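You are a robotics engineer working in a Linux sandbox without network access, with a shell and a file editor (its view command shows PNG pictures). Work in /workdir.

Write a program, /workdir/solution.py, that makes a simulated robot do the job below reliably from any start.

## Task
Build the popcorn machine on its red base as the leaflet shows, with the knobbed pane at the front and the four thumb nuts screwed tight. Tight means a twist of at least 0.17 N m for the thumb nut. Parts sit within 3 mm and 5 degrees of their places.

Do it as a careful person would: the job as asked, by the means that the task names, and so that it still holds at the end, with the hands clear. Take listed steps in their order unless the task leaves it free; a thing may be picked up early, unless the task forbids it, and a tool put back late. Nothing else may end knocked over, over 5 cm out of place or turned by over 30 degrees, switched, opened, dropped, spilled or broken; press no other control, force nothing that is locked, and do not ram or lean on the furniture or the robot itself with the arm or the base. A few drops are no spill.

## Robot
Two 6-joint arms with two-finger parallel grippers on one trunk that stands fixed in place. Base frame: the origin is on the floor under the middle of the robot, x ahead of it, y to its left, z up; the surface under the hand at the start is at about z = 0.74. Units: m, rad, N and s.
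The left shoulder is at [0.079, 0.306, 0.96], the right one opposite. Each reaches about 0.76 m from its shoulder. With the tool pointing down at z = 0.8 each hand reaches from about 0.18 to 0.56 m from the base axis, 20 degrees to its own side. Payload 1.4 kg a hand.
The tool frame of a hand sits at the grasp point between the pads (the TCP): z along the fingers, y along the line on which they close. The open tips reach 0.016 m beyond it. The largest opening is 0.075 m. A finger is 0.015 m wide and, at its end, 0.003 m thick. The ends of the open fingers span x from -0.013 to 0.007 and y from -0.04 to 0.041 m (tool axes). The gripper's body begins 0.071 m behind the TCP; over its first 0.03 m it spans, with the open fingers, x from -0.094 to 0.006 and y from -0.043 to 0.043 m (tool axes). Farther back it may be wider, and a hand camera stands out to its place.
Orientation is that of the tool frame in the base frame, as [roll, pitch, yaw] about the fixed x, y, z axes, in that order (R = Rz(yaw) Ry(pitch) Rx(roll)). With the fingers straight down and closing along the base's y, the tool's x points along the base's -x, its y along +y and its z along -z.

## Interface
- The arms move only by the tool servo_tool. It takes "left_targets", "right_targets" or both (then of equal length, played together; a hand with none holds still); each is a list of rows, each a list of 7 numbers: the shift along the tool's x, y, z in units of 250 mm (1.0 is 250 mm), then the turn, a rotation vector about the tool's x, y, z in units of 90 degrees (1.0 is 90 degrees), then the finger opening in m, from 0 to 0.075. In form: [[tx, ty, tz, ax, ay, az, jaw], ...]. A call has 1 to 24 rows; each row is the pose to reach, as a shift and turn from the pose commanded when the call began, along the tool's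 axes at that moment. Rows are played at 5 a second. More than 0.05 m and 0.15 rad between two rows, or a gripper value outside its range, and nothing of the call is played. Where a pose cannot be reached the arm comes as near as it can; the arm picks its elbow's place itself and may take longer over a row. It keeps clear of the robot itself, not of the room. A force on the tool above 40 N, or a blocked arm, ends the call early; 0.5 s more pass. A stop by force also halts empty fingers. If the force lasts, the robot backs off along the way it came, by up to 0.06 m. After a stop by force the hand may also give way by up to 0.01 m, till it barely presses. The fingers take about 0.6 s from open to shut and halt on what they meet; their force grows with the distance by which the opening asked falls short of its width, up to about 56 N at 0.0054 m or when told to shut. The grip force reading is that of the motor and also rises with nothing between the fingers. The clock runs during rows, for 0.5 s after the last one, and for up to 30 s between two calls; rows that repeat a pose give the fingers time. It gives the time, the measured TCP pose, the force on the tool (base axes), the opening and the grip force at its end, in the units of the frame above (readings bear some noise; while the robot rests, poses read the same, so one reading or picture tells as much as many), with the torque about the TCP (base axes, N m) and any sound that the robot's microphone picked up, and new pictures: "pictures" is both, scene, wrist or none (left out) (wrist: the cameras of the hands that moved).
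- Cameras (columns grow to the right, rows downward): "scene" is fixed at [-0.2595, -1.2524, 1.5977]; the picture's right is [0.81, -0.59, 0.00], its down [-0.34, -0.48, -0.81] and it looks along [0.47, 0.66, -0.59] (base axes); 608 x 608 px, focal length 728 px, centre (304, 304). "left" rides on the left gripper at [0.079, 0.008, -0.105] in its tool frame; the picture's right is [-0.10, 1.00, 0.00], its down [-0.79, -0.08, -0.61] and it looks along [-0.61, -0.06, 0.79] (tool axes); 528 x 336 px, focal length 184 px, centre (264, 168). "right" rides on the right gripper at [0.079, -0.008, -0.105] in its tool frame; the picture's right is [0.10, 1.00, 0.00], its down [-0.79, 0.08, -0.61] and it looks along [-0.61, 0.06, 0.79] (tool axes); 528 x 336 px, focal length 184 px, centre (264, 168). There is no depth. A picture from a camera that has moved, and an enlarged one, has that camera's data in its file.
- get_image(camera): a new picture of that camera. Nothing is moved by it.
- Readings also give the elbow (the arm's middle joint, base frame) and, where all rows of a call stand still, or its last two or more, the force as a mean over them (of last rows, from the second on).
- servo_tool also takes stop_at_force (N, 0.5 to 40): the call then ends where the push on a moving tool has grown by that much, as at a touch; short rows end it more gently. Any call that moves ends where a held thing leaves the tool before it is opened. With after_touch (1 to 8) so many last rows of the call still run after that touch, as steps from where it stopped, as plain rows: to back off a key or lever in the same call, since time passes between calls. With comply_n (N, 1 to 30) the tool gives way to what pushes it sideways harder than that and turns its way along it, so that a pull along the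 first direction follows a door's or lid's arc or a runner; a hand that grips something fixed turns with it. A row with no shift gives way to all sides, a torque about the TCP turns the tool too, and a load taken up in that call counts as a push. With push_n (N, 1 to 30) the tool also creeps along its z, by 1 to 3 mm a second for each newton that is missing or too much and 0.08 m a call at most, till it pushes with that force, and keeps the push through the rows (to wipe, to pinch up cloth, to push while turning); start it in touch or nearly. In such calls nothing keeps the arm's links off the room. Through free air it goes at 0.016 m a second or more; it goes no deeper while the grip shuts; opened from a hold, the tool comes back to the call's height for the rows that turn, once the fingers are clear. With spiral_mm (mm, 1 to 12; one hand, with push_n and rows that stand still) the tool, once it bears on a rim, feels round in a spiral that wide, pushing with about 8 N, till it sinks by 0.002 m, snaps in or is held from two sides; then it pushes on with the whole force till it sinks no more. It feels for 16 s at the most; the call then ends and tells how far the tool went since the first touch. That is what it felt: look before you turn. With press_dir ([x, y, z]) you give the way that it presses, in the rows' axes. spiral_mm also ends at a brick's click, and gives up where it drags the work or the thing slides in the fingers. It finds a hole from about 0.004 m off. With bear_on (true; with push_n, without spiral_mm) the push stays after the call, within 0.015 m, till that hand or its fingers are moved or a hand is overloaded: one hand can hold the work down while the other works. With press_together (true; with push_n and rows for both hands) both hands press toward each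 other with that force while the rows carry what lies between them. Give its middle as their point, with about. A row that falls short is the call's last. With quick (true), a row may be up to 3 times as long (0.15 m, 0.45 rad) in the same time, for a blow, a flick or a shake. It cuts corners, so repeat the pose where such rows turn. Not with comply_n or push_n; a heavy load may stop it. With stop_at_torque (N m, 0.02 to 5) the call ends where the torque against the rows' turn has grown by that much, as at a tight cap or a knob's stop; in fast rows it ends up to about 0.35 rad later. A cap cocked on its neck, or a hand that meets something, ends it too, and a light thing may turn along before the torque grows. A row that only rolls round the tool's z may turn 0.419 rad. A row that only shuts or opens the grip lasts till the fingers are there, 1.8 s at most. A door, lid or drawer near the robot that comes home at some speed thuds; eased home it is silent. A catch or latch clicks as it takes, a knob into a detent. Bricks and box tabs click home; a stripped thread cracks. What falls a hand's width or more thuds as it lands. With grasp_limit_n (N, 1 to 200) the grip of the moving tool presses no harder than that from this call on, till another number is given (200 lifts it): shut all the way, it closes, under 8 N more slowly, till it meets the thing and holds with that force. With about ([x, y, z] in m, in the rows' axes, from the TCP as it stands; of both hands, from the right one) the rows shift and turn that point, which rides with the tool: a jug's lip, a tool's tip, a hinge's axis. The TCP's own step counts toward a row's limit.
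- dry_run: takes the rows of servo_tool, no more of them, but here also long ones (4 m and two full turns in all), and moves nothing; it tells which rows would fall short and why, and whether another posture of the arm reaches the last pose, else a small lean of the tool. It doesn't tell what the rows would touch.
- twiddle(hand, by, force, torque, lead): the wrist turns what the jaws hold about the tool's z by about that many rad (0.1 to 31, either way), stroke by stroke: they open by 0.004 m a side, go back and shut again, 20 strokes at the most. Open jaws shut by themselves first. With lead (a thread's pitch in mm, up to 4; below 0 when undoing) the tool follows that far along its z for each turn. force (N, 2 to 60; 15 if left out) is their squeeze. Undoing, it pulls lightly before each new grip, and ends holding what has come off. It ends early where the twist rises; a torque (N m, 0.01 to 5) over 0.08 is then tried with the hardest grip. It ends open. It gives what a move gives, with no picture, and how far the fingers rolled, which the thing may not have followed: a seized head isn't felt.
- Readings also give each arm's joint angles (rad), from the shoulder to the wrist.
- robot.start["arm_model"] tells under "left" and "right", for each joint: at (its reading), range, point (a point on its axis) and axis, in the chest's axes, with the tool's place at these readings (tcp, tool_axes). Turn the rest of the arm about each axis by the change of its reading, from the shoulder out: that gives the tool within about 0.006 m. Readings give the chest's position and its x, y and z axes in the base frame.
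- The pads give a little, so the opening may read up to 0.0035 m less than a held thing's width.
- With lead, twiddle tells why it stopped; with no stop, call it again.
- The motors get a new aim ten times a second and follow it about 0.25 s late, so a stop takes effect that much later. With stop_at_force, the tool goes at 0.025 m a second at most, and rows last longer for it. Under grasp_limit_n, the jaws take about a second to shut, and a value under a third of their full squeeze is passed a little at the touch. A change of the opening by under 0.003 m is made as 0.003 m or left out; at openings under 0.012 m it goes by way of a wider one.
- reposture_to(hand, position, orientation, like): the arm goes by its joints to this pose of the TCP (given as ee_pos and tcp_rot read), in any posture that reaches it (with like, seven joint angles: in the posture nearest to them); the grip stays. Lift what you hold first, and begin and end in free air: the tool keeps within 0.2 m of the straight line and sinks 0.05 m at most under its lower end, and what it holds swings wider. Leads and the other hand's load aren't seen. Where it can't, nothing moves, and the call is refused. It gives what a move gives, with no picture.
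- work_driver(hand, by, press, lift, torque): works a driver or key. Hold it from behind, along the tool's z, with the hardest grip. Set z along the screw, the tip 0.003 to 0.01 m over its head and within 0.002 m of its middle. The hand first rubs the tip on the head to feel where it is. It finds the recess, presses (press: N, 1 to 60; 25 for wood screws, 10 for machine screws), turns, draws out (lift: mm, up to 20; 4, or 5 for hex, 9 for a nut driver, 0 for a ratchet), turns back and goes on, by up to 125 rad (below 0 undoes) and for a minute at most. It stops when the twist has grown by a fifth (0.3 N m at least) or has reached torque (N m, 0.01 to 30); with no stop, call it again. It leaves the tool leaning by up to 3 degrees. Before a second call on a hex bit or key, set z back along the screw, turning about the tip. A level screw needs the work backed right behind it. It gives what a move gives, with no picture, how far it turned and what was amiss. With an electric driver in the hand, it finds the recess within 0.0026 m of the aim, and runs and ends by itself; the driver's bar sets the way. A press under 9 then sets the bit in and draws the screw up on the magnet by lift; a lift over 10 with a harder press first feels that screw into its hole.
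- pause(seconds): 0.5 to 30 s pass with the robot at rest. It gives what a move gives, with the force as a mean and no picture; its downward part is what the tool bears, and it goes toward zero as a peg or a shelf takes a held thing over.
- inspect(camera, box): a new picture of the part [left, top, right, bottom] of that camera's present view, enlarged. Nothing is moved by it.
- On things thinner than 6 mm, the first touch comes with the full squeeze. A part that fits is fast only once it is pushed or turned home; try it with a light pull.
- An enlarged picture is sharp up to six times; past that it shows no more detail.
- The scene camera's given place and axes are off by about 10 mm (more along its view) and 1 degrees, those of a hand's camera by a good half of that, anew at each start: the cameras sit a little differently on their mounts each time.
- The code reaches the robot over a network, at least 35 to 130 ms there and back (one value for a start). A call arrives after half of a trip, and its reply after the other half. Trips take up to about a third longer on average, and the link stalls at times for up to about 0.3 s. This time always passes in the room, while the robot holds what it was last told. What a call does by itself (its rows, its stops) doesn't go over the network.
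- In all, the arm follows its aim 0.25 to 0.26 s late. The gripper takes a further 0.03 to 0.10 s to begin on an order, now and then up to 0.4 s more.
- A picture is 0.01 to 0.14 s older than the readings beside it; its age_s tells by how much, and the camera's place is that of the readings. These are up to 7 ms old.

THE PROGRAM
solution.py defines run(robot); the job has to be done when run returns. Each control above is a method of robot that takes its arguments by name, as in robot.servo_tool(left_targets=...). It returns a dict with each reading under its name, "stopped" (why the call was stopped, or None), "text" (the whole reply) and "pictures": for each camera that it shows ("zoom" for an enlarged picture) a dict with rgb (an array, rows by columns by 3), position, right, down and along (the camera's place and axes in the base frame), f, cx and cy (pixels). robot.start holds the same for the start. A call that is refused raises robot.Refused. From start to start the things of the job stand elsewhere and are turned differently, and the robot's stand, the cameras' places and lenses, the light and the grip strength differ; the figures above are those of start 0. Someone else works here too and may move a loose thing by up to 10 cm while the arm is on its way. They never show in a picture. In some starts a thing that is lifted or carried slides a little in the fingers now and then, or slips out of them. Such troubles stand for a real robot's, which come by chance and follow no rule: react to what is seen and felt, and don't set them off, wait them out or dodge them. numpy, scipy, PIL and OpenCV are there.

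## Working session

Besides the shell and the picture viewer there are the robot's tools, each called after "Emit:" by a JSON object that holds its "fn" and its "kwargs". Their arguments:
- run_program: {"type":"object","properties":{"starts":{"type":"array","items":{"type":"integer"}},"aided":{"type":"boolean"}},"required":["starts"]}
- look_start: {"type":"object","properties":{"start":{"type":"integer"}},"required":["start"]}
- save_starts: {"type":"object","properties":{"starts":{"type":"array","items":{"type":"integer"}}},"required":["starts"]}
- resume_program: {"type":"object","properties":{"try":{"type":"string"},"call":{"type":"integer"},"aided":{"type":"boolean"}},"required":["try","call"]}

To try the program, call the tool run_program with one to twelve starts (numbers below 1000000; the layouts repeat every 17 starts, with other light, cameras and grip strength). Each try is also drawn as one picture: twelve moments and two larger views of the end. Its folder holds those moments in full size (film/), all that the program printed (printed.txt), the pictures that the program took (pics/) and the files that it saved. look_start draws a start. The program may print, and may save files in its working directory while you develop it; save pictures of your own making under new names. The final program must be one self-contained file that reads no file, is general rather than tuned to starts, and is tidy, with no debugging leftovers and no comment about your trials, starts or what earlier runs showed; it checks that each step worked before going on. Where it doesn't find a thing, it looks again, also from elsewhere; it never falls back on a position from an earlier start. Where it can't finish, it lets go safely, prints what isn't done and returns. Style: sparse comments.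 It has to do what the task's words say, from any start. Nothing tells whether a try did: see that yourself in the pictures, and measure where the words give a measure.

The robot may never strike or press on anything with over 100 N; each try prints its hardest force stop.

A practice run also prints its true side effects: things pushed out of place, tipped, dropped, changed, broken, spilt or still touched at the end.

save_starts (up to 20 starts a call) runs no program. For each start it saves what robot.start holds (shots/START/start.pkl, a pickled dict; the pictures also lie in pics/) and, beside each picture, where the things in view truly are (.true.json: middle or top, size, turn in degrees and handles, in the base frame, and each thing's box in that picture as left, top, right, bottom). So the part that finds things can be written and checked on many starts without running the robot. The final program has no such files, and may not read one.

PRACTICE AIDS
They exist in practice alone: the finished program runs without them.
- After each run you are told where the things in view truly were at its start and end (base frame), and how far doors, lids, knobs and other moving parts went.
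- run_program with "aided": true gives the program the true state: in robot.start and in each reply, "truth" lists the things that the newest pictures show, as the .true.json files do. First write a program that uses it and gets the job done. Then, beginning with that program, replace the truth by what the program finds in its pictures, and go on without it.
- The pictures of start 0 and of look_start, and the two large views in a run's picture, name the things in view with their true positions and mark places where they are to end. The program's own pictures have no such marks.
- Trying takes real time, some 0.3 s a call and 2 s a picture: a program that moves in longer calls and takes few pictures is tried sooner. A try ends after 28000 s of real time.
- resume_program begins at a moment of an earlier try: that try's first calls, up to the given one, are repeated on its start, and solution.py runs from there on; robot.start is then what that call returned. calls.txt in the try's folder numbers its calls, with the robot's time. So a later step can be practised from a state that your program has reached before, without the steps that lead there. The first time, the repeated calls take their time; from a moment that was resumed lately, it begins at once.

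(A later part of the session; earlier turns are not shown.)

View /workdir/tmp/x.png

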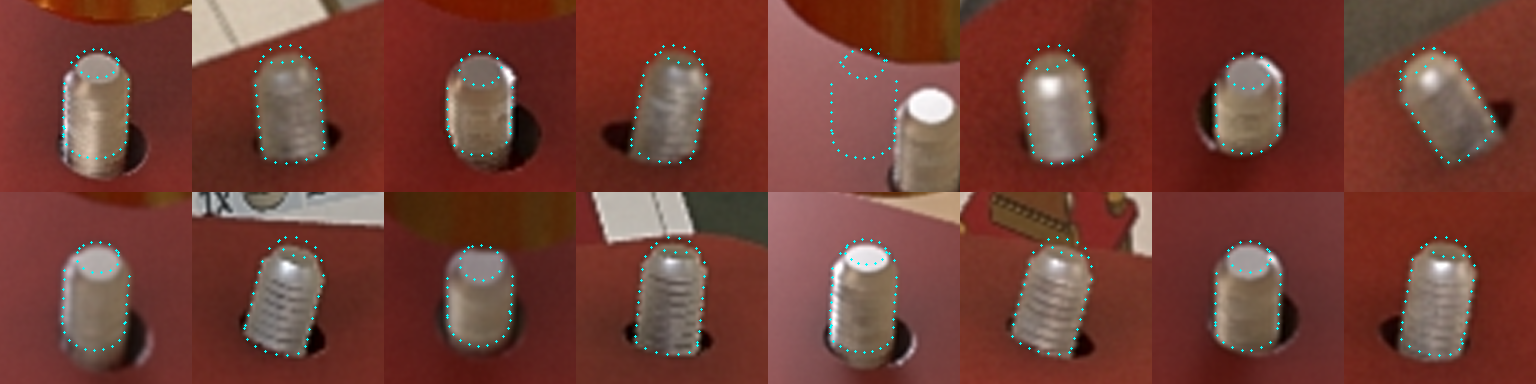

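```bash
cd /workdir && wc -l src/*.py && cat src/78_assembly.py src/79_screwing.py
```

```text
   177 src/10_geometry.py
   249 src/20_shapes.py
   186 src/30_vision.py
   175 src/40_arm.py
   141 src/50_world.py
    50 src/60_survey.py
    90 src/62_search.py
    80 src/64_kinds.py
   167 src/70_scene.py
   198 src/74_handling.py
   246 src/76_moving.py
   185 src/78_assembly.py
    94 src/79_screwing.py
   177 src/80_job.py
  2215 total


# ---------------------------------------------------------------- fitting the parts

SLACK = spread_of(0.15, 1.5)
PLACED = spread_of(3, 30)
WOBBLE = {'post': spread_of(0.3, 11), 'roof': spread_of((1.2, 1.2, 0.4), (3, 3, 10))}


def circling(count, turns):
    angles = np.arange(count) * 2 * PI * turns / count
    return np.c_[np.cos(angles), np.sin(angles), 0 * angles] * np.minimum(1, np.arange(count)[::-1, None] / 3)


class Fitting(Moving):
    """Fits the part in the right hand; poses and forces are in the base's frame, points in the part's."""

    def where(self):
        return inv(self.base.pose()) @ self.right.held.pose()

    def tool_for(self, T):
        return self.base.pose() @ T @ inv(self.right.held.local)

    def bear(self, poses, force=0 * Z, at=0 * Z):
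        if not self.right.steer(self.tool_for(poses), force @ self.base.pose()[:3, :3].T, apply(self.right.held.local, at)):
            raise Trouble('the right arm was stopped')

    def lean(self, point):
        """How far the mates stand from their goals near this point."""
        shifts, weights = [0 * Z], [1]
        for mate in [mate for mate in self.mates if mate.name == 'post'] or self.mates:
            near = apply(inv(mate.goal), point).clip(mate.shape.hull.min(0), mate.shape.hull.max(0))
            shifts.append(apply(mate.local, near) - apply(mate.goal, near))
            weights.append((norm(apply(mate.goal, near) - point) + 0.01) ** -4)
        return np.average(shifts, 0, weights) * (1, 1, 0)

    def sight(self, thing, at=0 * Z):
        """Measure the base, a part and its mates with both cameras; the left camera's own error is worked out with them."""
        bodies, focus = [self.base, thing, *self.mates], apply(thing.pose(), at)
        level = upright((*self.base.pose()[:2, 3], self.table + BASE_TOP), yaw_of(self.base.pose()))
        priors, spreads = zip((level, STEADY), in_hand(thing) if self.right.held is thing else (thing.pose(), PLACED),
                              *((level @ mate.local, WOBBLE[mate.name]) for mate in self.mates))
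        total = np.linalg.inv(block_diag(*spreads, 2 * STEADY))
        pulls, maps, shown = np.zeros(len(total)), np.eye(len(total)).reshape(len(bodies) + 1, 6, -1), set()
        for k in range(2, len(bodies)):
            maps[k, :, :6] = lever(priors[k][:3, 3] - level[:3, 3])
        for arm in (self.right, self.left):
            pictures = [arm.close_up(np.concatenate([body.points(0.008) for body in bodies])), arm.close_up(around(focus, 0.025))]
            for k, (body, prior) in enumerate(zip(bodies, priors)):
                if self.blind(arm, body):
                    continue
                depends = maps[k] + lever(prior[:3, 3] - focus) @ maps[-1] * (arm is self.left)
                gain = np.linalg.solve(total, depends.T).T
                found = self.match(self.views(body.shape, pictures, body), nudge(prior, gain @ pulls), spreads[k] / 2 + gain @ depends.T,
                                   slips(thing) if body is self.right.held else ())
                if found:
                    T, _, information, pull = found
                    damped = depends.T @ np.linalg.inv(2 * np.eye(6) + information @ SLACK)
                    total += damped @ information @ depends
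                    pulls += damped @ (pull + information @ diff(T, prior))
                    shown.add(body)
        if shown <= {thing} or thing not in shown:
            raise Lost(self.base if shown <= {thing} else thing)
        steps = maps @ np.linalg.solve(total, pulls)
        log('   sight', *(diff(nudge(prior, step), body.pose()) * 1000 for body, prior, step in zip(bodies[:2], priors, steps)), steps[-1] * 1000)
        for body, prior, step in zip(bodies, priors, steps):
            body.put(nudge(prior, step), body.carrier)
        log('   leans', [self.lean(apply(mate.goal, mate.shape.hull[:, 2].max() * Z))[:2] * 1000 for mate in self.mates])

    def hover(self, wanted, at=0 * Z, tolerance=0.002):
        """Bring the held part to a pose, by sight; gives that pose as shifted with the mates."""
        thing = self.right.held
        target = pose(self.lean(apply(wanted, at))) @ wanted
        for _ in range(4):
            self.right.reach(self.tool_for(target), 0.004, 0.008)
            self.sight(thing, at)
            if not thing.shape.period:
                respin = spun(yaw_of(inv(self.where()) @ wanted))
                thing.local, thing.grip = thing.local @ respin, inv(respin) @ thing.grip
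            target = pose(self.lean(apply(wanted, at))) @ wanted
            miss = diff(self.where() @ pose(at), target @ pose(at))
            log('hover', miss * 1000)
            miss = norm(miss * (1, 1, 0.5, 0.05, 0.05, 0.05))
            if miss < tolerance:
                break
        if miss > 2 * tolerance:
            raise Trouble('the %s could not be held over its place' % thing.name)
        return target

    def approach(self, rim, depth):
        """Hold the part over its seat, with the left camera watching its foot."""
        arm, thing = self.right, self.right.held
        self.rest(self.left)
        height = next((h for h in (0.055, 0.04) if thing.kind.passable and np.isfinite(self.awkwardness(up(h) @ rim))), 0.025)
        self.travel(arm, arm.joints(self.tool_for(up(height) @ rim))[0])
        watched = apply(self.base.pose() @ up(0.003) @ rim, thing.shape.hull[thing.shape.hull[:, 2] < 0.006])
        tools = self.tool_for(up(np.array([0, -depth / 2, -depth])) @ rim)
        self.view(self.left, thing, watched, 0.2, unit(watched.mean(0) - (arm.pose() @ arm.mount)[:3, 3]),
                  arm.joints(np.r_[tools, tools[2:] @ up(-0.035)])[0])
        if thing.kind.passable:
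            self.sight(thing)
        self.check_hold(arm)
        self.hover(up(0.015) @ rim, tolerance=0.005)

    def awkwardness(self, T):
        tools = self.tool_for(T)[None, None]
        return (self.effort(self.right, tools) + self.crowding(self.right, tools, self.right.gap, [self.right.held]))[0]

    def tuck(self, rim, attempt):
        """Start a square foot in its socket: lean it, dip the low corner in, slide that home and straighten up."""
        side = self.right.held.grip[:3, 1]
        corners = [0.01 * (i * np.cross(side, Z) + j * side) for i, j in CORNERS]
        leanings = [rim @ about(corner, np.cross(Z, unit(corner)) * 0.14) for corner in corners]
        (usable,) = cheapest(np.array([self.awkwardness(T) for T in leanings]) + 0.3 * (CORNERS[:, 0] < 0), 3)
        if not len(usable):
            raise Trouble('there is no room to lean the post')
        corner, leaning = corners[usable[attempt % len(usable)]], leanings[usable[attempt % len(usable)]]
        toward = rim[:3, :3] @ unit(corner)
        short = pose(-0.004 * toward) @ leaning
        self.hover(up(0.003) @ short, corner)
        self.bear(between(up(0.003) @ short, up(-0.002) @ short, 6), np.linspace(0, -1.5, 6)[:, None] * Z, corner)
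        log('  landed', (apply(self.where(), corner) - apply(rim, corner)) * 1000, toward, self.right.force())
        self.bear(between(up(-0.002) @ short, up(-0.003) @ leaning, 8), np.linspace(0.2, 1.5, 8)[:, None] * toward - 1.5 * Z, corner)
        log('  slid', (apply(self.where(), corner) - apply(rim, corner)) * 1000)
        twist = spun(0.025 * circling(16, 4)[:, 0])
        self.bear(between(up(-0.003) @ leaning, up(-0.006) @ rim, 16) @ twist, np.linspace(1.2, 0.3, 16)[:, None] * toward - 2 * Z, corner)
        log('  straight', diff(self.where(), rim) * 1000)
        return norm(diff(self.where(), rim)[:2]) < 0.004

    def catch(self, T, corner, way, bias=0 * Z):
        """Land a corner beside its groove and push it across till it drops in."""
        spot, sunk = apply(T, corner), up(-0.003) @ T
        self.bear(between(self.where(), sunk, 5), np.linspace(0, 1, 5)[:, None] * (bias - Z), corner)
        for push in np.arange(0.15, 3, 0.3):
            moved = apply(self.where(), corner) - spot
            log('  catch', round(push, 1), round(moved @ way * 1000, 1), moved * 1000, self.right.force())
            if moved[2] < -0.0035 or moved @ way > 0.009:
                break
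            sunk = pose((moved @ way + 0.001) * way) @ up(-0.003) @ T
            self.bear([sunk] * 2, bias + push * way - 1.5 * Z, corner)
        return moved @ way < 0.009

    def slot(self, rim, half, dip, way, shove):
        """Start a plate in its grooves: first the end under the hand, then the other."""
        plate = self.right.held
        end = min((1, -1), key=lambda end: self.awkwardness(rim @ about(end * half * X, 0.12 * end * Y))
                  - 0.4 * np.sign(end * (plate.grip[0, 3] - 0.02 * plate.grip[0, 2])))
        first, along, across = end * half * X, end * rim[:3, 0], way * rim[:3, 1]
        start = pose(0.003 * Z - 0.002 * along - 0.002 * across) @ rim @ about(first, 0.12 * end * Y)
        if not self.catch(up(-0.003) @ self.hover(start, first), first, across):
            return False

        def second_start():
            near, far = self.lean(apply(rim, first)), self.lean(apply(rim, -first))
            shift = max(far @ along + 0.001, near @ along - 0.0015) * along + (near @ across) * across
            swing = (0.002 - (far - near) @ across) / (2 * half) * way * end
            return pose(shift) @ rim @ about(-first, dip / (2 * half) * end * Y) @ about(first, swing * Z)

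        self.bear(between(self.where(), second_start() @ about(first, 0.0015 / half * end * Y), 5))
        self.sight(plate, -first)
        log('  second', (apply(self.where(), -first) - apply(second_start(), -first)) * 1000, (apply(self.where(), first) - apply(rim, first)) * 1000, along, across)
        return self.catch(second_start(), -first, across, shove * along)

    def land(self, T):
        self.bear(between(self.where(), up(-0.002) @ T, 4), np.linspace(0, -1, 4)[:, None] * Z)

    def stir(self, T, radius):
        """Circle the held part about T, bearing lightly on what it rests on; gives how far it has dropped below T."""
        height = np.clip(self.where()[2, 3] - T[2, 3], -0.01, 0)
        rounds = circling(24, 3) * np.linspace(0.4, 1, 24)[:, None]
        self.bear(pose(radius * rounds) @ up(height - 0.002) @ T, rounds - 1.5 * Z)
        log('  stirred', diff(self.where(), T) * 1000)
        return T[2, 3] - self.where()[2, 3]

    def sink(self, goal, sway):
        """Lower the held part to its goal, circling where it sticks; True once it is there."""
        for strength in (0.3, 0.6, 1, 1):
            height = self.where()[2, 3] - goal[2, 3]
            steps = np.r_[np.linspace(height, 0, 3 + int(max(height, 0) / 0.008))[1:], np.zeros(8)]
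            rounds = circling(len(steps), len(steps) / 6)
            self.bear(up(steps) @ goal @ spun(0.02 * strength * rounds[:, 0]), rounds * sway * strength - (2 + 2 * strength) * Z)
            log('  sunk', diff(self.where(), goal) * 1000)
            if strength > 0.3 and self.where()[2, 3] - goal[2, 3] < (0.0038 if self.mates else 0.002):
                return True
        return False


# ---------------------------------------------------------------- the thumb nuts

TIGHT = 0.28
WRIST_FRICTION = 0.11
NUT_OPENING = 0.037


class Screwing(Fitting):
    def stroke(self, goal, tilt):
        """The longest run of tool poses, at this tilt, that turns a nut at this goal clockwise."""
        place, arm = (self.base.pose() @ goal)[:3, 3], self.right
        tools = tool(place + 0.0205 * Z, bearing(arm, place) - degrees(-150, 150, 7.5), np.full(41, tilt))
        free = self.effort(arm, up(np.array([0, 0.03]))[None] @ tools[:, None]) < 1.0
        free[free] = np.isfinite(self.crowding(arm, up(0.002) @ tools[free][:, None], NUT_OPENING, self.named('nut')))
        return max((tools[i:j] for i, j in np.flatnonzero(np.diff(np.r_[0, free, 0])).reshape(-1, 2)), key=len, default=tools[:0])[:24]

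    def stroke_costs(self, goal):
        """For each grip on a nut, how short a stroke it allows."""
        lengths = np.array([len(self.stroke(goal, tilt)) for tilt in TILTS])
        log('strokes', lengths)
        costs = np.where(lengths > 6, 1.2 * (1 - lengths / max(lengths.max(), 1)) + 0.5 * (TILTS > 0.65), np.inf)
        return np.resize(costs, len(KINDS['nut'].grips))

    def start_nut(self, goal, depth):
        """Set the held nut on its stud and give it a first turn."""
        arm, nut = self.right, self.right.held
        tools = self.stroke(goal, np.arccos(-nut.grip[2, 2]) * -np.sign(nut.grip[2, 0]))
        if len(tools) < 5:
            raise Trouble('there is no room to turn the nut')
        poses = goal @ spun(yaw_of(inv(self.base.pose() @ goal) @ tools @ inv(nut.grip)))
        self.approach(up(depth) @ poses[0], depth)
        for radius in (0.001, 0.0015, 0.002, 0.002):
            rim = up(-0.004) @ self.hover(up(depth + 0.003) @ poses[0], tolerance=0.0015)
            self.land(rim)
            self.stir(rim, radius)
            self.sight(nut)
            miss = self.where()[:3, 3] - goal[:3, 3] - self.lean(goal[:3, 3])
            log('  nut seen', miss * 1000, self.where()[:2, 2] * 1000)
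            if norm(miss[:2]) + max(miss[2] - depth + 0.0027, 0) < 0.0018:
                break
        else:
            raise Trouble('the nut missed its stud')
        poses = up(-0.001) @ pose(self.where()[:3, 3] - goal[:3, 3]) @ poses
        self.rest(self.left)
        arm.grip(0, 2, grasp_limit_n=15)
        self.bear(poses, -2.5 * Z)
        log('  nut turned', diff(self.where(), goal)[:3] * 1000, arm.torque)
        self.let_go(arm, self.base)

    def pinch(self, nut, squeeze):
        self.right.grip(0, 2, grasp_limit_n=squeeze)
        if not nut.kind.least < self.right.gap < nut.kind.width + 0.004:
            self.right.grip(NUT_OPENING)
            raise Lost(nut)

    def wring(self, tools):
        """Turn on in small steps, feeling the twist; True once it is enough."""
        arm, angle, enough = self.right, 0.0, 0
        for count in range(50):
            arm.steer([about(tools[0, :3, 3], -angle * Z) @ tools[0]] * 2, -Z)
            twist = arm.torque[2] - WRIST_FRICTION
            log('   wring', round(angle * 1000), round(-diff(arm.pose(), tools[0])[5] * 1000), arm.torque, diff(arm.pose(), tools[0])[:3] * 1000, round(arm.gap * 1000, 1))
            enough = (enough + 1) * (twist > TIGHT)
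            if enough == 2 or (count > 11 and twist < 0.05) or angle > 0.13 * (len(tools) - 1):
                break
            angle += np.clip((TIGHT - twist) / 7 + 0.008, 0, 0.035)
        return enough == 2

    def tighten(self, nut, goal):
        """Run the nut down with a light grip till it binds, then wring it with a hard one."""
        arm, lengths = self.right, [len(self.stroke(goal, tilt)) - 8 * abs(tilt) for tilt in TILTS[:-1]]
        tools = self.stroke(pose(self.lean(goal[:3, 3])) @ goal, TILTS[np.argmax(lengths)])
        self.rest(self.left)
        arm.jaw = NUT_OPENING
        self.travel(arm, arm.joints(up(0.03) @ tools[0])[0])
        arm.reach(tools[0], 0.002, 0.006)
        binds = tight = False
        for count in range(int(12 * 48 / len(tools))):
            self.pinch(nut, 200 if binds else 14)
            if binds:
                tight, binds = self.wring(tools), False
            else:
                binds = not arm.steer(tools[1:], -1.5 * Z, stop_at_torque=0.1) or arm.torque[2] > WRIST_FRICTION + 0.1
                log('  stroke', count, len(tools), arm.torque, round(arm.gap * 1000, 1), diff(arm.pose(), tools[-1]) * 1000)
            arm.send([arm.q + arm.sag] * 3, NUT_OPENING)
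            if tight:
                break
            arm.steer(tools[norm(diff(tools, arm.pose())[:, 3:], axis=1).argmin()::-1])
        arm.line(up(0.03) @ arm.pose())
        nut.local = pose(self.lean(goal[:3, 3])) @ goal
        if not tight:
            raise Trouble('the nut did not come tight')
```

```bash
cd /workdir && cat src/80_job.py src/74_handling.py
```

```text
# ---------------------------------------------------------------- the job

ATTEMPTS = 8


class Job(Screwing):
    def seat(self, goal, depth):
        """Fit the held part at its goal, which lies this far below where it first meets its seat."""
        thing, rim = self.right.held, up(depth) @ goal
        self.approach(rim, depth)
        for attempt in range(4):
            if thing.name == 'post':
                started = self.tuck(rim, attempt)
            elif thing.kind.passable:
                started = self.slot(rim, thing.shape.hull[:, 0].max(), min(0.008, depth / 3), (-1) ** attempt, 0.8 * (thing.name == 'sign'))
            else:
                started, over = True, up(-0.004) @ self.hover(up(0.004) @ rim)
                if self.mates:
                    self.land(over)
                    started = any(self.stir(over, radius * MM) > 0.008 for radius in (1, 2, 3, 4, 3))
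            if started and self.sink(pose(self.lean(goal[:3, 3]) * (thing.name != 'roof')) @ goal, 1 if thing.kind.level > 0.06 else 4):
                return
            self.bear(between(self.where(), up(0.008) @ rim, 4 + int(depth / 0.01)))
        raise Trouble('the %s did not go in' % thing.name)

    def misfit(self, thing, goal):
        """How far a part on the base is from its goal; under 1 will do."""
        middle = thing.shape.hull[:, 2].max() / 2 * Z
        shift = (apply(thing.local, middle) - apply(goal, middle) - self.lean(apply(goal, middle))) @ goal[:3, :3]
        askew = wrap(yaw_of(inv(goal) @ thing.local), thing.shape.period) if thing.shape.period and thing.name != 'stirrer' else 0
        play = (7, 4.5) if thing.kind.passable else 2.7 if thing.name == 'lid' else 4.5
        return max(norm(shift[:2] / play) / MM, shift[2] / (0.003 if self.mates or thing.name == 'post' else 0.002), -shift[2] / 0.005,
                   norm(thing.local[:2, 2]) / 0.09, abs(askew) / (0.2 if thing.name == 'post' else 0.07))

    def sits(self, thing, goal):
        """Whether a part has come to rest at its goal; before saying no, both cameras look again from new places."""
        for again in (False, True):
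            for arm in (self.right, self.left) * again:
                self.rest(self.left)
                self.view(arm, thing, thing.points()[::6], 0.2)
            try:
                self.sight(thing)
            except Lost:
                if again:
                    raise
                continue
            log('PLACED', thing.name, diff(thing.local, goal) * 1000, round(self.misfit(thing, goal), 2))
            if self.misfit(thing, goal) < 1:
                return True
        return False

    def install(self, thing, goal, depth):
        placed = thing.carrier is self.base and norm((thing.local - goal)[:2, 3]) < 0.006
        if thing.name == 'nut':
            if not placed:
                self.fetch(thing, turned(goal, 0), depth, self.stroke_costs(goal))
                self.start_nut(goal, depth)
            self.tighten(thing, goal)
        elif not placed or self.misfit(thing, goal) > 1:
            goal = self.fetch(thing, turned(goal, thing.shape.period), depth)
            self.seat(goal, depth)
            self.let_go(self.right, self.base)
        if not self.sits(thing, goal):
            raise Trouble('the %s does not sit right' % thing.name)
        thing.fitted, thing.goal = True, goal
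        thing.local = pose((thing.local - goal)[:3, 3] * (1, 1, 0) * (thing.name == 'roof')) @ goal
        self.rest(self.left)

    def back_off(self):
        for arm in sorted((self.left, self.right), key=lambda arm: bool(arm.held)):
            for _ in range(6 if arm.held else 2):
                if self.clearance(arm, arm.q, arm.gap, load=arm.held and (arm.held, arm.held.local))[0] > 0.012:
                    break
                arm.line(up(0.03) @ arm.pose() if arm.held else arm.pose() @ up(-0.03))

    def refind(self, thing):
        """Look for a thing where it was, then round about there, then all over the table."""
        if isinstance(thing.carrier, Arm):
            self.travel(thing.carrier, thing.carrier.joints(up(0.02) @ thing.carrier.pose())[0])
            return
        if thing.dropped:
            below = upright((*thing.pose()[:2, 3], self.table + thing.kind.floor), yaw_of(thing.pose()))
            thing.local, thing.dropped = thing.home if norm((below - thing.home)[:2, 3]) < 0.02 else below, False
        place, pictures = thing.pose()[:3, 3], []
        if thing.carrier is None:
            place = np.r_[place[:2], self.table]
        arms = sorted((self.left, self.right), key=lambda arm: norm(place - shoulder(arm.side)))
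        for arm in arms:
            self.rest(arm)
        for arm in arms:
            try:
                self.view(arm, thing, around(place + 0.05 * Z, 0.03), 0.28)
            except Trouble:
                continue
            pictures.append(arm.close_up(around(place, 0.13)))
            shot('lost_%d' % Spy.n, pictures[-1])
            shown = self.look(arm, thing, 2 * NUDGED)
            self.rest(arm)
            if shown:
                return
        for shift in (None, 0, 0.15):
            for arm in arms * (shift is not None):
                pictures += self.sweep(arm, shift)
                self.rest(arm)
            score, T = Survey(self, pictures).find(thing.kind, thing=thing)[0]
            log('refind', thing.name, round(score, 2), T is not None and diff(T, thing.pose()) * 1000)
            if score > 0.25:
                thing.put(T)
                return
        raise Trouble('the %s was not found again' % thing.name)

    def persist(self, action, *arguments):
        """Carry a step through, getting clear and looking again whenever it fails."""
        lost = None
        for attempt in range(ATTEMPTS):
            self.doubt = min(0.2 * attempt, 0.8)
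            try:
                if attempt:
                    self.back_off()
                if lost:
                    self.refind(lost)
                    lost = None
                return action(*arguments)
            except (Trouble, ValueError, self.right.robot.Refused) as trouble:
                log('TROUBLE', trouble, where_from(self))
                lost, last = getattr(trouble, 'thing', lost), trouble
        raise Trouble(last)

    def steps(self):
        """The leaflet's steps: part, its place on the base (mm), its turn, and how deep it goes in (mm)."""
        yield from (('pan', (0, 0, -4), 0, 58.5), ('heater', (0, 0, -0.8), 0, 55), ('pot', (0, 0, 20.5), 0, 34),
                    ('stirrer', (0, 0, 24.6), 0, 30), ('lid', (0, 0, 64.5), 0, 4))
        self.persist(self.bring_base)
        sockets = sorted(SOCKETS, key=lambda at: -norm(apply(self.base.pose(), np.r_[at, 0] * MM) - shoulder(-1)))
        yield from (('post', (*at, -27), 0, 27) for at in sockets)
        yield from (('narrow pane', (way * sockets[0][0], 0, 0), PI / 2, 130) for way in (1, -1))
        yield from (('wide pane', (0, 65, 0), 0, 130), ('knobbed pane', (0, -65, 0), 0, 130), ('roof', (0, 0, 130), 0, 17))
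        yield from (('nut', (*at, 138), 0, 9) for at in sockets)
        yield from (('cup', (0, 36, 119.7), 0, 18.3), ('sign', (0, -10, 143), 0, 15))

    def step(self, name, at, yaw, depth):
        thing = min((thing for thing in self.named(name) if not thing.fitted),
                    key=lambda thing: (name == 'nut' and min(self.take_costs(self.right, thing).min(), self.take_costs(self.left, thing).min() + 1),
                                       thing.pose()[0, 3]))
        goal = upright(np.array(at) * MM, yaw)
        self.mates = [mate for mate in self.things if mate.fitted and mate.name in WOBBLE
                      and mate.distance(apply(self.base.pose() @ goal, thing.shape.hull)).min() < 0.011]
        self.persist(self.install, thing, goal, depth * MM)

    def put_back(self, arm):
        if arm.held:
            self.rest(self.other(arm))
            self.set_down(arm, arm.held.home)

    def withdraw(self):
        """Put down whatever is still held and take both hands away."""
        for action in (self.put_back, self.rest):
            for arm in (self.left, self.right):
                try:
                    self.persist(action, arm)
                except Trouble as trouble:
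                    print('While withdrawing:', trouble)


def run(robot):
    job = Job(robot)
    try:
        job.learn()
        for step in job.steps():
            job.step(*step)
    except Trouble as trouble:
        print('Stopped:', trouble)
    job.withdraw()
    left = [thing.name for thing in job.things if thing.kind and not thing.fitted and thing.name != 'base']
    print('Not done: ' + (', '.join(left) or 'everything') if left or not job.named('nut') else 'The popcorn machine is built.')


# ---------------------------------------------------------------- looking, picking up and putting down

STEADY = spread_of(3, 4)
NUDGED = spread_of((6, 6, 2), (6, 6, 80))
GRIPPED = spread_of((4, 0.8, 4), (12, 80, 12))
LIFT, BACK = 0.04, 0.055


def up(height):
    return pose(np.asarray(height)[..., None] * Z)


def spun(angle):
    return upright((0, 0, 0), angle)


def turned(T, period):
    """All poses that are as good as T for a shape with this symmetry."""
    return T @ spun(np.arange(0, 2 * PI - 1e-6, period or PI / 12))


def around(point, size):
    return point + grid(*[(-size, size)] * 3).T


def in_hand(thing):
    """Where a held thing is expected, centred and square between the pads, and how far it may be from there."""
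    hand, pinch = thing.carrier.pose(), thing.local @ thing.grip
    T = hand @ pose(-pinch[1, 3] * Y) @ about(pinch[:3, 3], np.cross(pinch[:3, 1], Y)) @ thing.local
    carry = lever(T[:3, 3] - hand[:3, 3]) @ np.kron(np.eye(2), hand[:3, :3])
    return T, carry @ GRIPPED @ carry.T + spread_of(0, (0, 0, 150 * (thing.name == 'stirrer')))


def slips(thing):
    """Poses to which a held thing may have slid or swung between the pads."""
    hand = thing.carrier.pose()
    return [up(-drop) @ about(hand[:3, 3], swing * hand[:3, 1]) @ in_hand(thing)[0]
            for swing in (0, 0.2, -0.2, 0.45, -0.45) for drop in (0.008, 0.016, 0.024, 0.034) if drop < thing.shape.hull[:, 2].max() / 2]


def edge_on(thing, eyes):
    """How much too flat an angle these eyes have on a plate, to make it out."""
    ways = unit(apply(inv(thing.pose()), eyes) - thing.shape.hull.mean(0))
    return (0.55 - abs(ways[..., 1])).clip(0) * bool(thing.kind.passable)


def cheapest(costs, count):
    return np.unravel_index(np.argsort(costs, None)[:min(count, np.isfinite(costs).sum())], costs.shape)


def taking(T, grips):
    at = T @ grips
    return np.stack([at @ up(-BACK), at @ up(-BACK / 2), at, up(LIFT) @ at], -3)


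def giving(T, grips, depth):
    at = T @ grips
    return np.stack([up(depth + 0.02) @ at, up(depth / 2) @ at, at, at @ up(-0.035)], -3)


class Handling(Scene):
    """Looks at single parts, picks them up and lets them go."""

    def match(self, views, prior, spread, others=()):
        """The best fit near the prior, or else near other poses; None if the pictures do not show the thing."""
        best, bar = None, -1
        starts = [prior, prior, *nudge(prior, self.random.multivariate_normal(np.zeros(6), spread, 3)), *others]
        for k, T in enumerate(starts):
            found = fit(views, T, spread, 50) if k else fit(views, T, spread / 4, 20)
            worth = merit(found, prior if k < 5 else T, spread) - 0.04 * (k > 0) - 0.04 * (k >= 5)
            if worth > bar and found[1] > 0.38 and colour_match(views[0], found[0]) > 0.1:
                best, bar = found, worth
            if k and best and best[1] > 0.62:
                break
        seen(views, (best or found)[0], prior, best[1] if best else 0)
        return best

    def blind(self, arm, thing):
        return edge_on(thing, (arm.pose() @ arm.mount)[:3, 3]) > 0.33

    def look(self, arm, thing, spread=NUDGED):
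        """Move the thing's estimate to where the arm's camera shows it; False if it does not."""
        if self.blind(arm, thing):
            return False
        pictures, prior, others = [arm.close_up(thing.points(0.015))], thing.pose(), ()
        if isinstance(thing.carrier, Arm):
            prior, spread = in_hand(thing)
            spread, others = spread + (arm is not thing.carrier) * 2 * STEADY, slips(thing)
        found = self.match(self.views(thing.shape, pictures, thing), prior, spread, others)
        if found:
            thing.put(found[0], thing.carrier)
        return bool(found)

    def view(self, arm, thing, points, distance=0.24, across=0 * Z, ahead=()):
        """Take the camera to where it looks down on points of a thing, across a given line and out of the other arm's way."""
        draw, target, screens = self.random.uniform, points.mean(0), self.screens(arm, thing)
        pitch, far = draw(-0.4, 1.0, 3000), draw(0.95, 2.0, 3000) ** 2
        T = viewpoints(arm, target, far * distance, bearing(arm, target) + draw(-1.2, 1.2, 3000), pitch, draw(-0.8, 0.8, 3000))
        q, eyes = arm.joints(T)[0], (T @ arm.mount)[:, :3, 3]
        costs = 0.5 * (self.effort(arm, T[:, None]) + pitch) + 0.2 * norm(q - arm.q, axis=1) + 1.5 * far
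        costs += 2 * (unit(eyes - target) @ across) ** 2 + 6 * edge_on(thing, eyes + thing.points().mean(0) - target)
        (ranked,), best = cheapest(costs, 3000), []
        while len(ranked) and len(best) < 60:
            some, ranked = ranked[:100], ranked[100:]
            balls = arm_balls(q[some] + arm.error(q[some]), arm.side, arm.jaw)
            room = np.min([self.apart(arm, *balls, theirs) for theirs in (self.other(arm).q, *ahead)], 0)
            best += list(some[(self.clearance(arm, q[some], arm.jaw) > 0.035) & (room > 0.055)])
        if not best:
            raise Trouble('no view for the %s arm' % arm.name)
        hidden = np.array([1 - unhidden(points, eye, screens).mean() for eye in eyes[best]])
        k = np.argmin(costs[best] + 3 * hidden + draw(0, self.doubt, len(best)))
        log('view', arm.name, *(round(float(v[k]), 2) for v in (far[best] * distance, pitch[best], hidden, edge_on(thing, eyes[best]))))
        self.travel(arm, q[best[k]])

    def effort(self, arm, tools):
        """How awkward each run of tool poses is; infinite if out of reach."""
        q, room = arm.joints(tools)
        room = room.min(-1)
        return np.where(room > 0.03, 0.05 / room.clip(0.01) + 0.08 * (q[..., 4:] ** 2).sum(-1).mean(-1), np.inf)

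    def crowding(self, arm, tools, jaw, skip=(), extra=()):
        """A cost for each run of tool poses that passes close to things; infinite if the hand would touch."""
        q, least = arm.joints(tools)[0], np.zeros(0)
        if len(q):
            least = self.clearance(arm, q.reshape(-1, 6), jaw, skip, partner=False, extra=extra).reshape(q.shape[:-1]).min(-1)
        return np.where(least > 0.0002, 0.002 / (least.clip(0) + 0.003), np.inf)

    def grasp(self, arm, thing, grip):
        """Close the hand on a thing, with the tool at this pose in the thing's frame."""
        kind = thing.kind
        arm.jaw = kind.opening
        near = inv(grip) @ up(0.018) @ grip if thing is self.base else up(-0.018)
        stages = (up(-BACK), NUDGED), (near, STEADY + NUDGED / 16)
        if kind.passable:
            self.view(arm, thing, thing.points()[::6], 0.2)
            if not self.look(arm, thing, NUDGED + spread_of(0, 15)):
                raise Lost(thing)
        self.travel(arm, arm.joints(thing.pose() @ grip @ up(-BACK))[0])
        for standoff, spread in stages:
            arm.reach(thing.pose() @ grip @ standoff, 0.004)
            if kind.passable:
                continue
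            before = thing.pose()
            if not self.look(arm, thing, spread):
                arm.line(before @ grip @ up(-BACK))
                raise Lost(thing)
            if norm(diff(thing.pose() @ grip, before @ grip)[:3]) > 0.003:
                arm.reach(thing.pose() @ grip @ standoff, 0.004)
        arm.reach(thing.pose() @ grip, 0.0025, 0.006)
        arm.grip(0, 6, grasp_limit_n=kind.squeeze)
        log('gap', thing.name, round(arm.gap * 1000, 1))
        if not kind.least < arm.gap < kind.width + 0.004:
            arm.grip(kind.opening)
            arm.line(arm.pose() @ up(-BACK))
            raise Lost(thing)
        thing.put(thing.pose(), arm)
        thing.grip, arm.held = grip, thing
        thing.put(in_hand(thing)[0], arm)

    def check_hold(self, arm):
        """See how the thing lies in the hand; True if it has shifted there."""
        thing, before = arm.held, arm.held.pose()
        if not self.look(arm, thing) and not thing.kind.passable:
            log('not seen in hand')
        return norm(diff(thing.pose(), before)[:3]) > 0.005

    def pick(self, arm, thing, grip, lift=LIFT):
        self.rest(self.other(arm))
        if arm.held is thing:
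            return
        self.grasp(arm, thing, grip)
        thing.home = thing.pose()
        raised = up(lift) @ thing.pose()
        for _ in range(3):
            arm.reach(raised @ inv(thing.local), 0.005)
            if not self.check_hold(arm):
                break

    def let_go(self, arm, carrier=None):
        thing = arm.held
        if thing.carrier is arm:
            thing.put(thing.pose(), carrier)
        arm.held, arm.sag = None, 0 * arm.sag
        arm.send([arm.q] * 4, arm.gap + 0.01)
        arm.line(arm.pose() @ up(-0.035))

    def set_down(self, arm, T):
        thing = arm.held
        self.travel(arm, arm.joints(up(LIFT) @ T @ inv(thing.local))[0])
        self.check_hold(arm)
        arm.reach(up(0.01) @ T @ inv(thing.local), 0.003)
        arm.line(up(-0.002) @ T @ inv(thing.local), 0.004, force=-1.5 * Z, at=thing.local[:3, 3])
        self.let_go(arm)
        thing.put(upright((*thing.pose()[:2, 3], T[2, 3]), yaw_of(thing.pose())))
```

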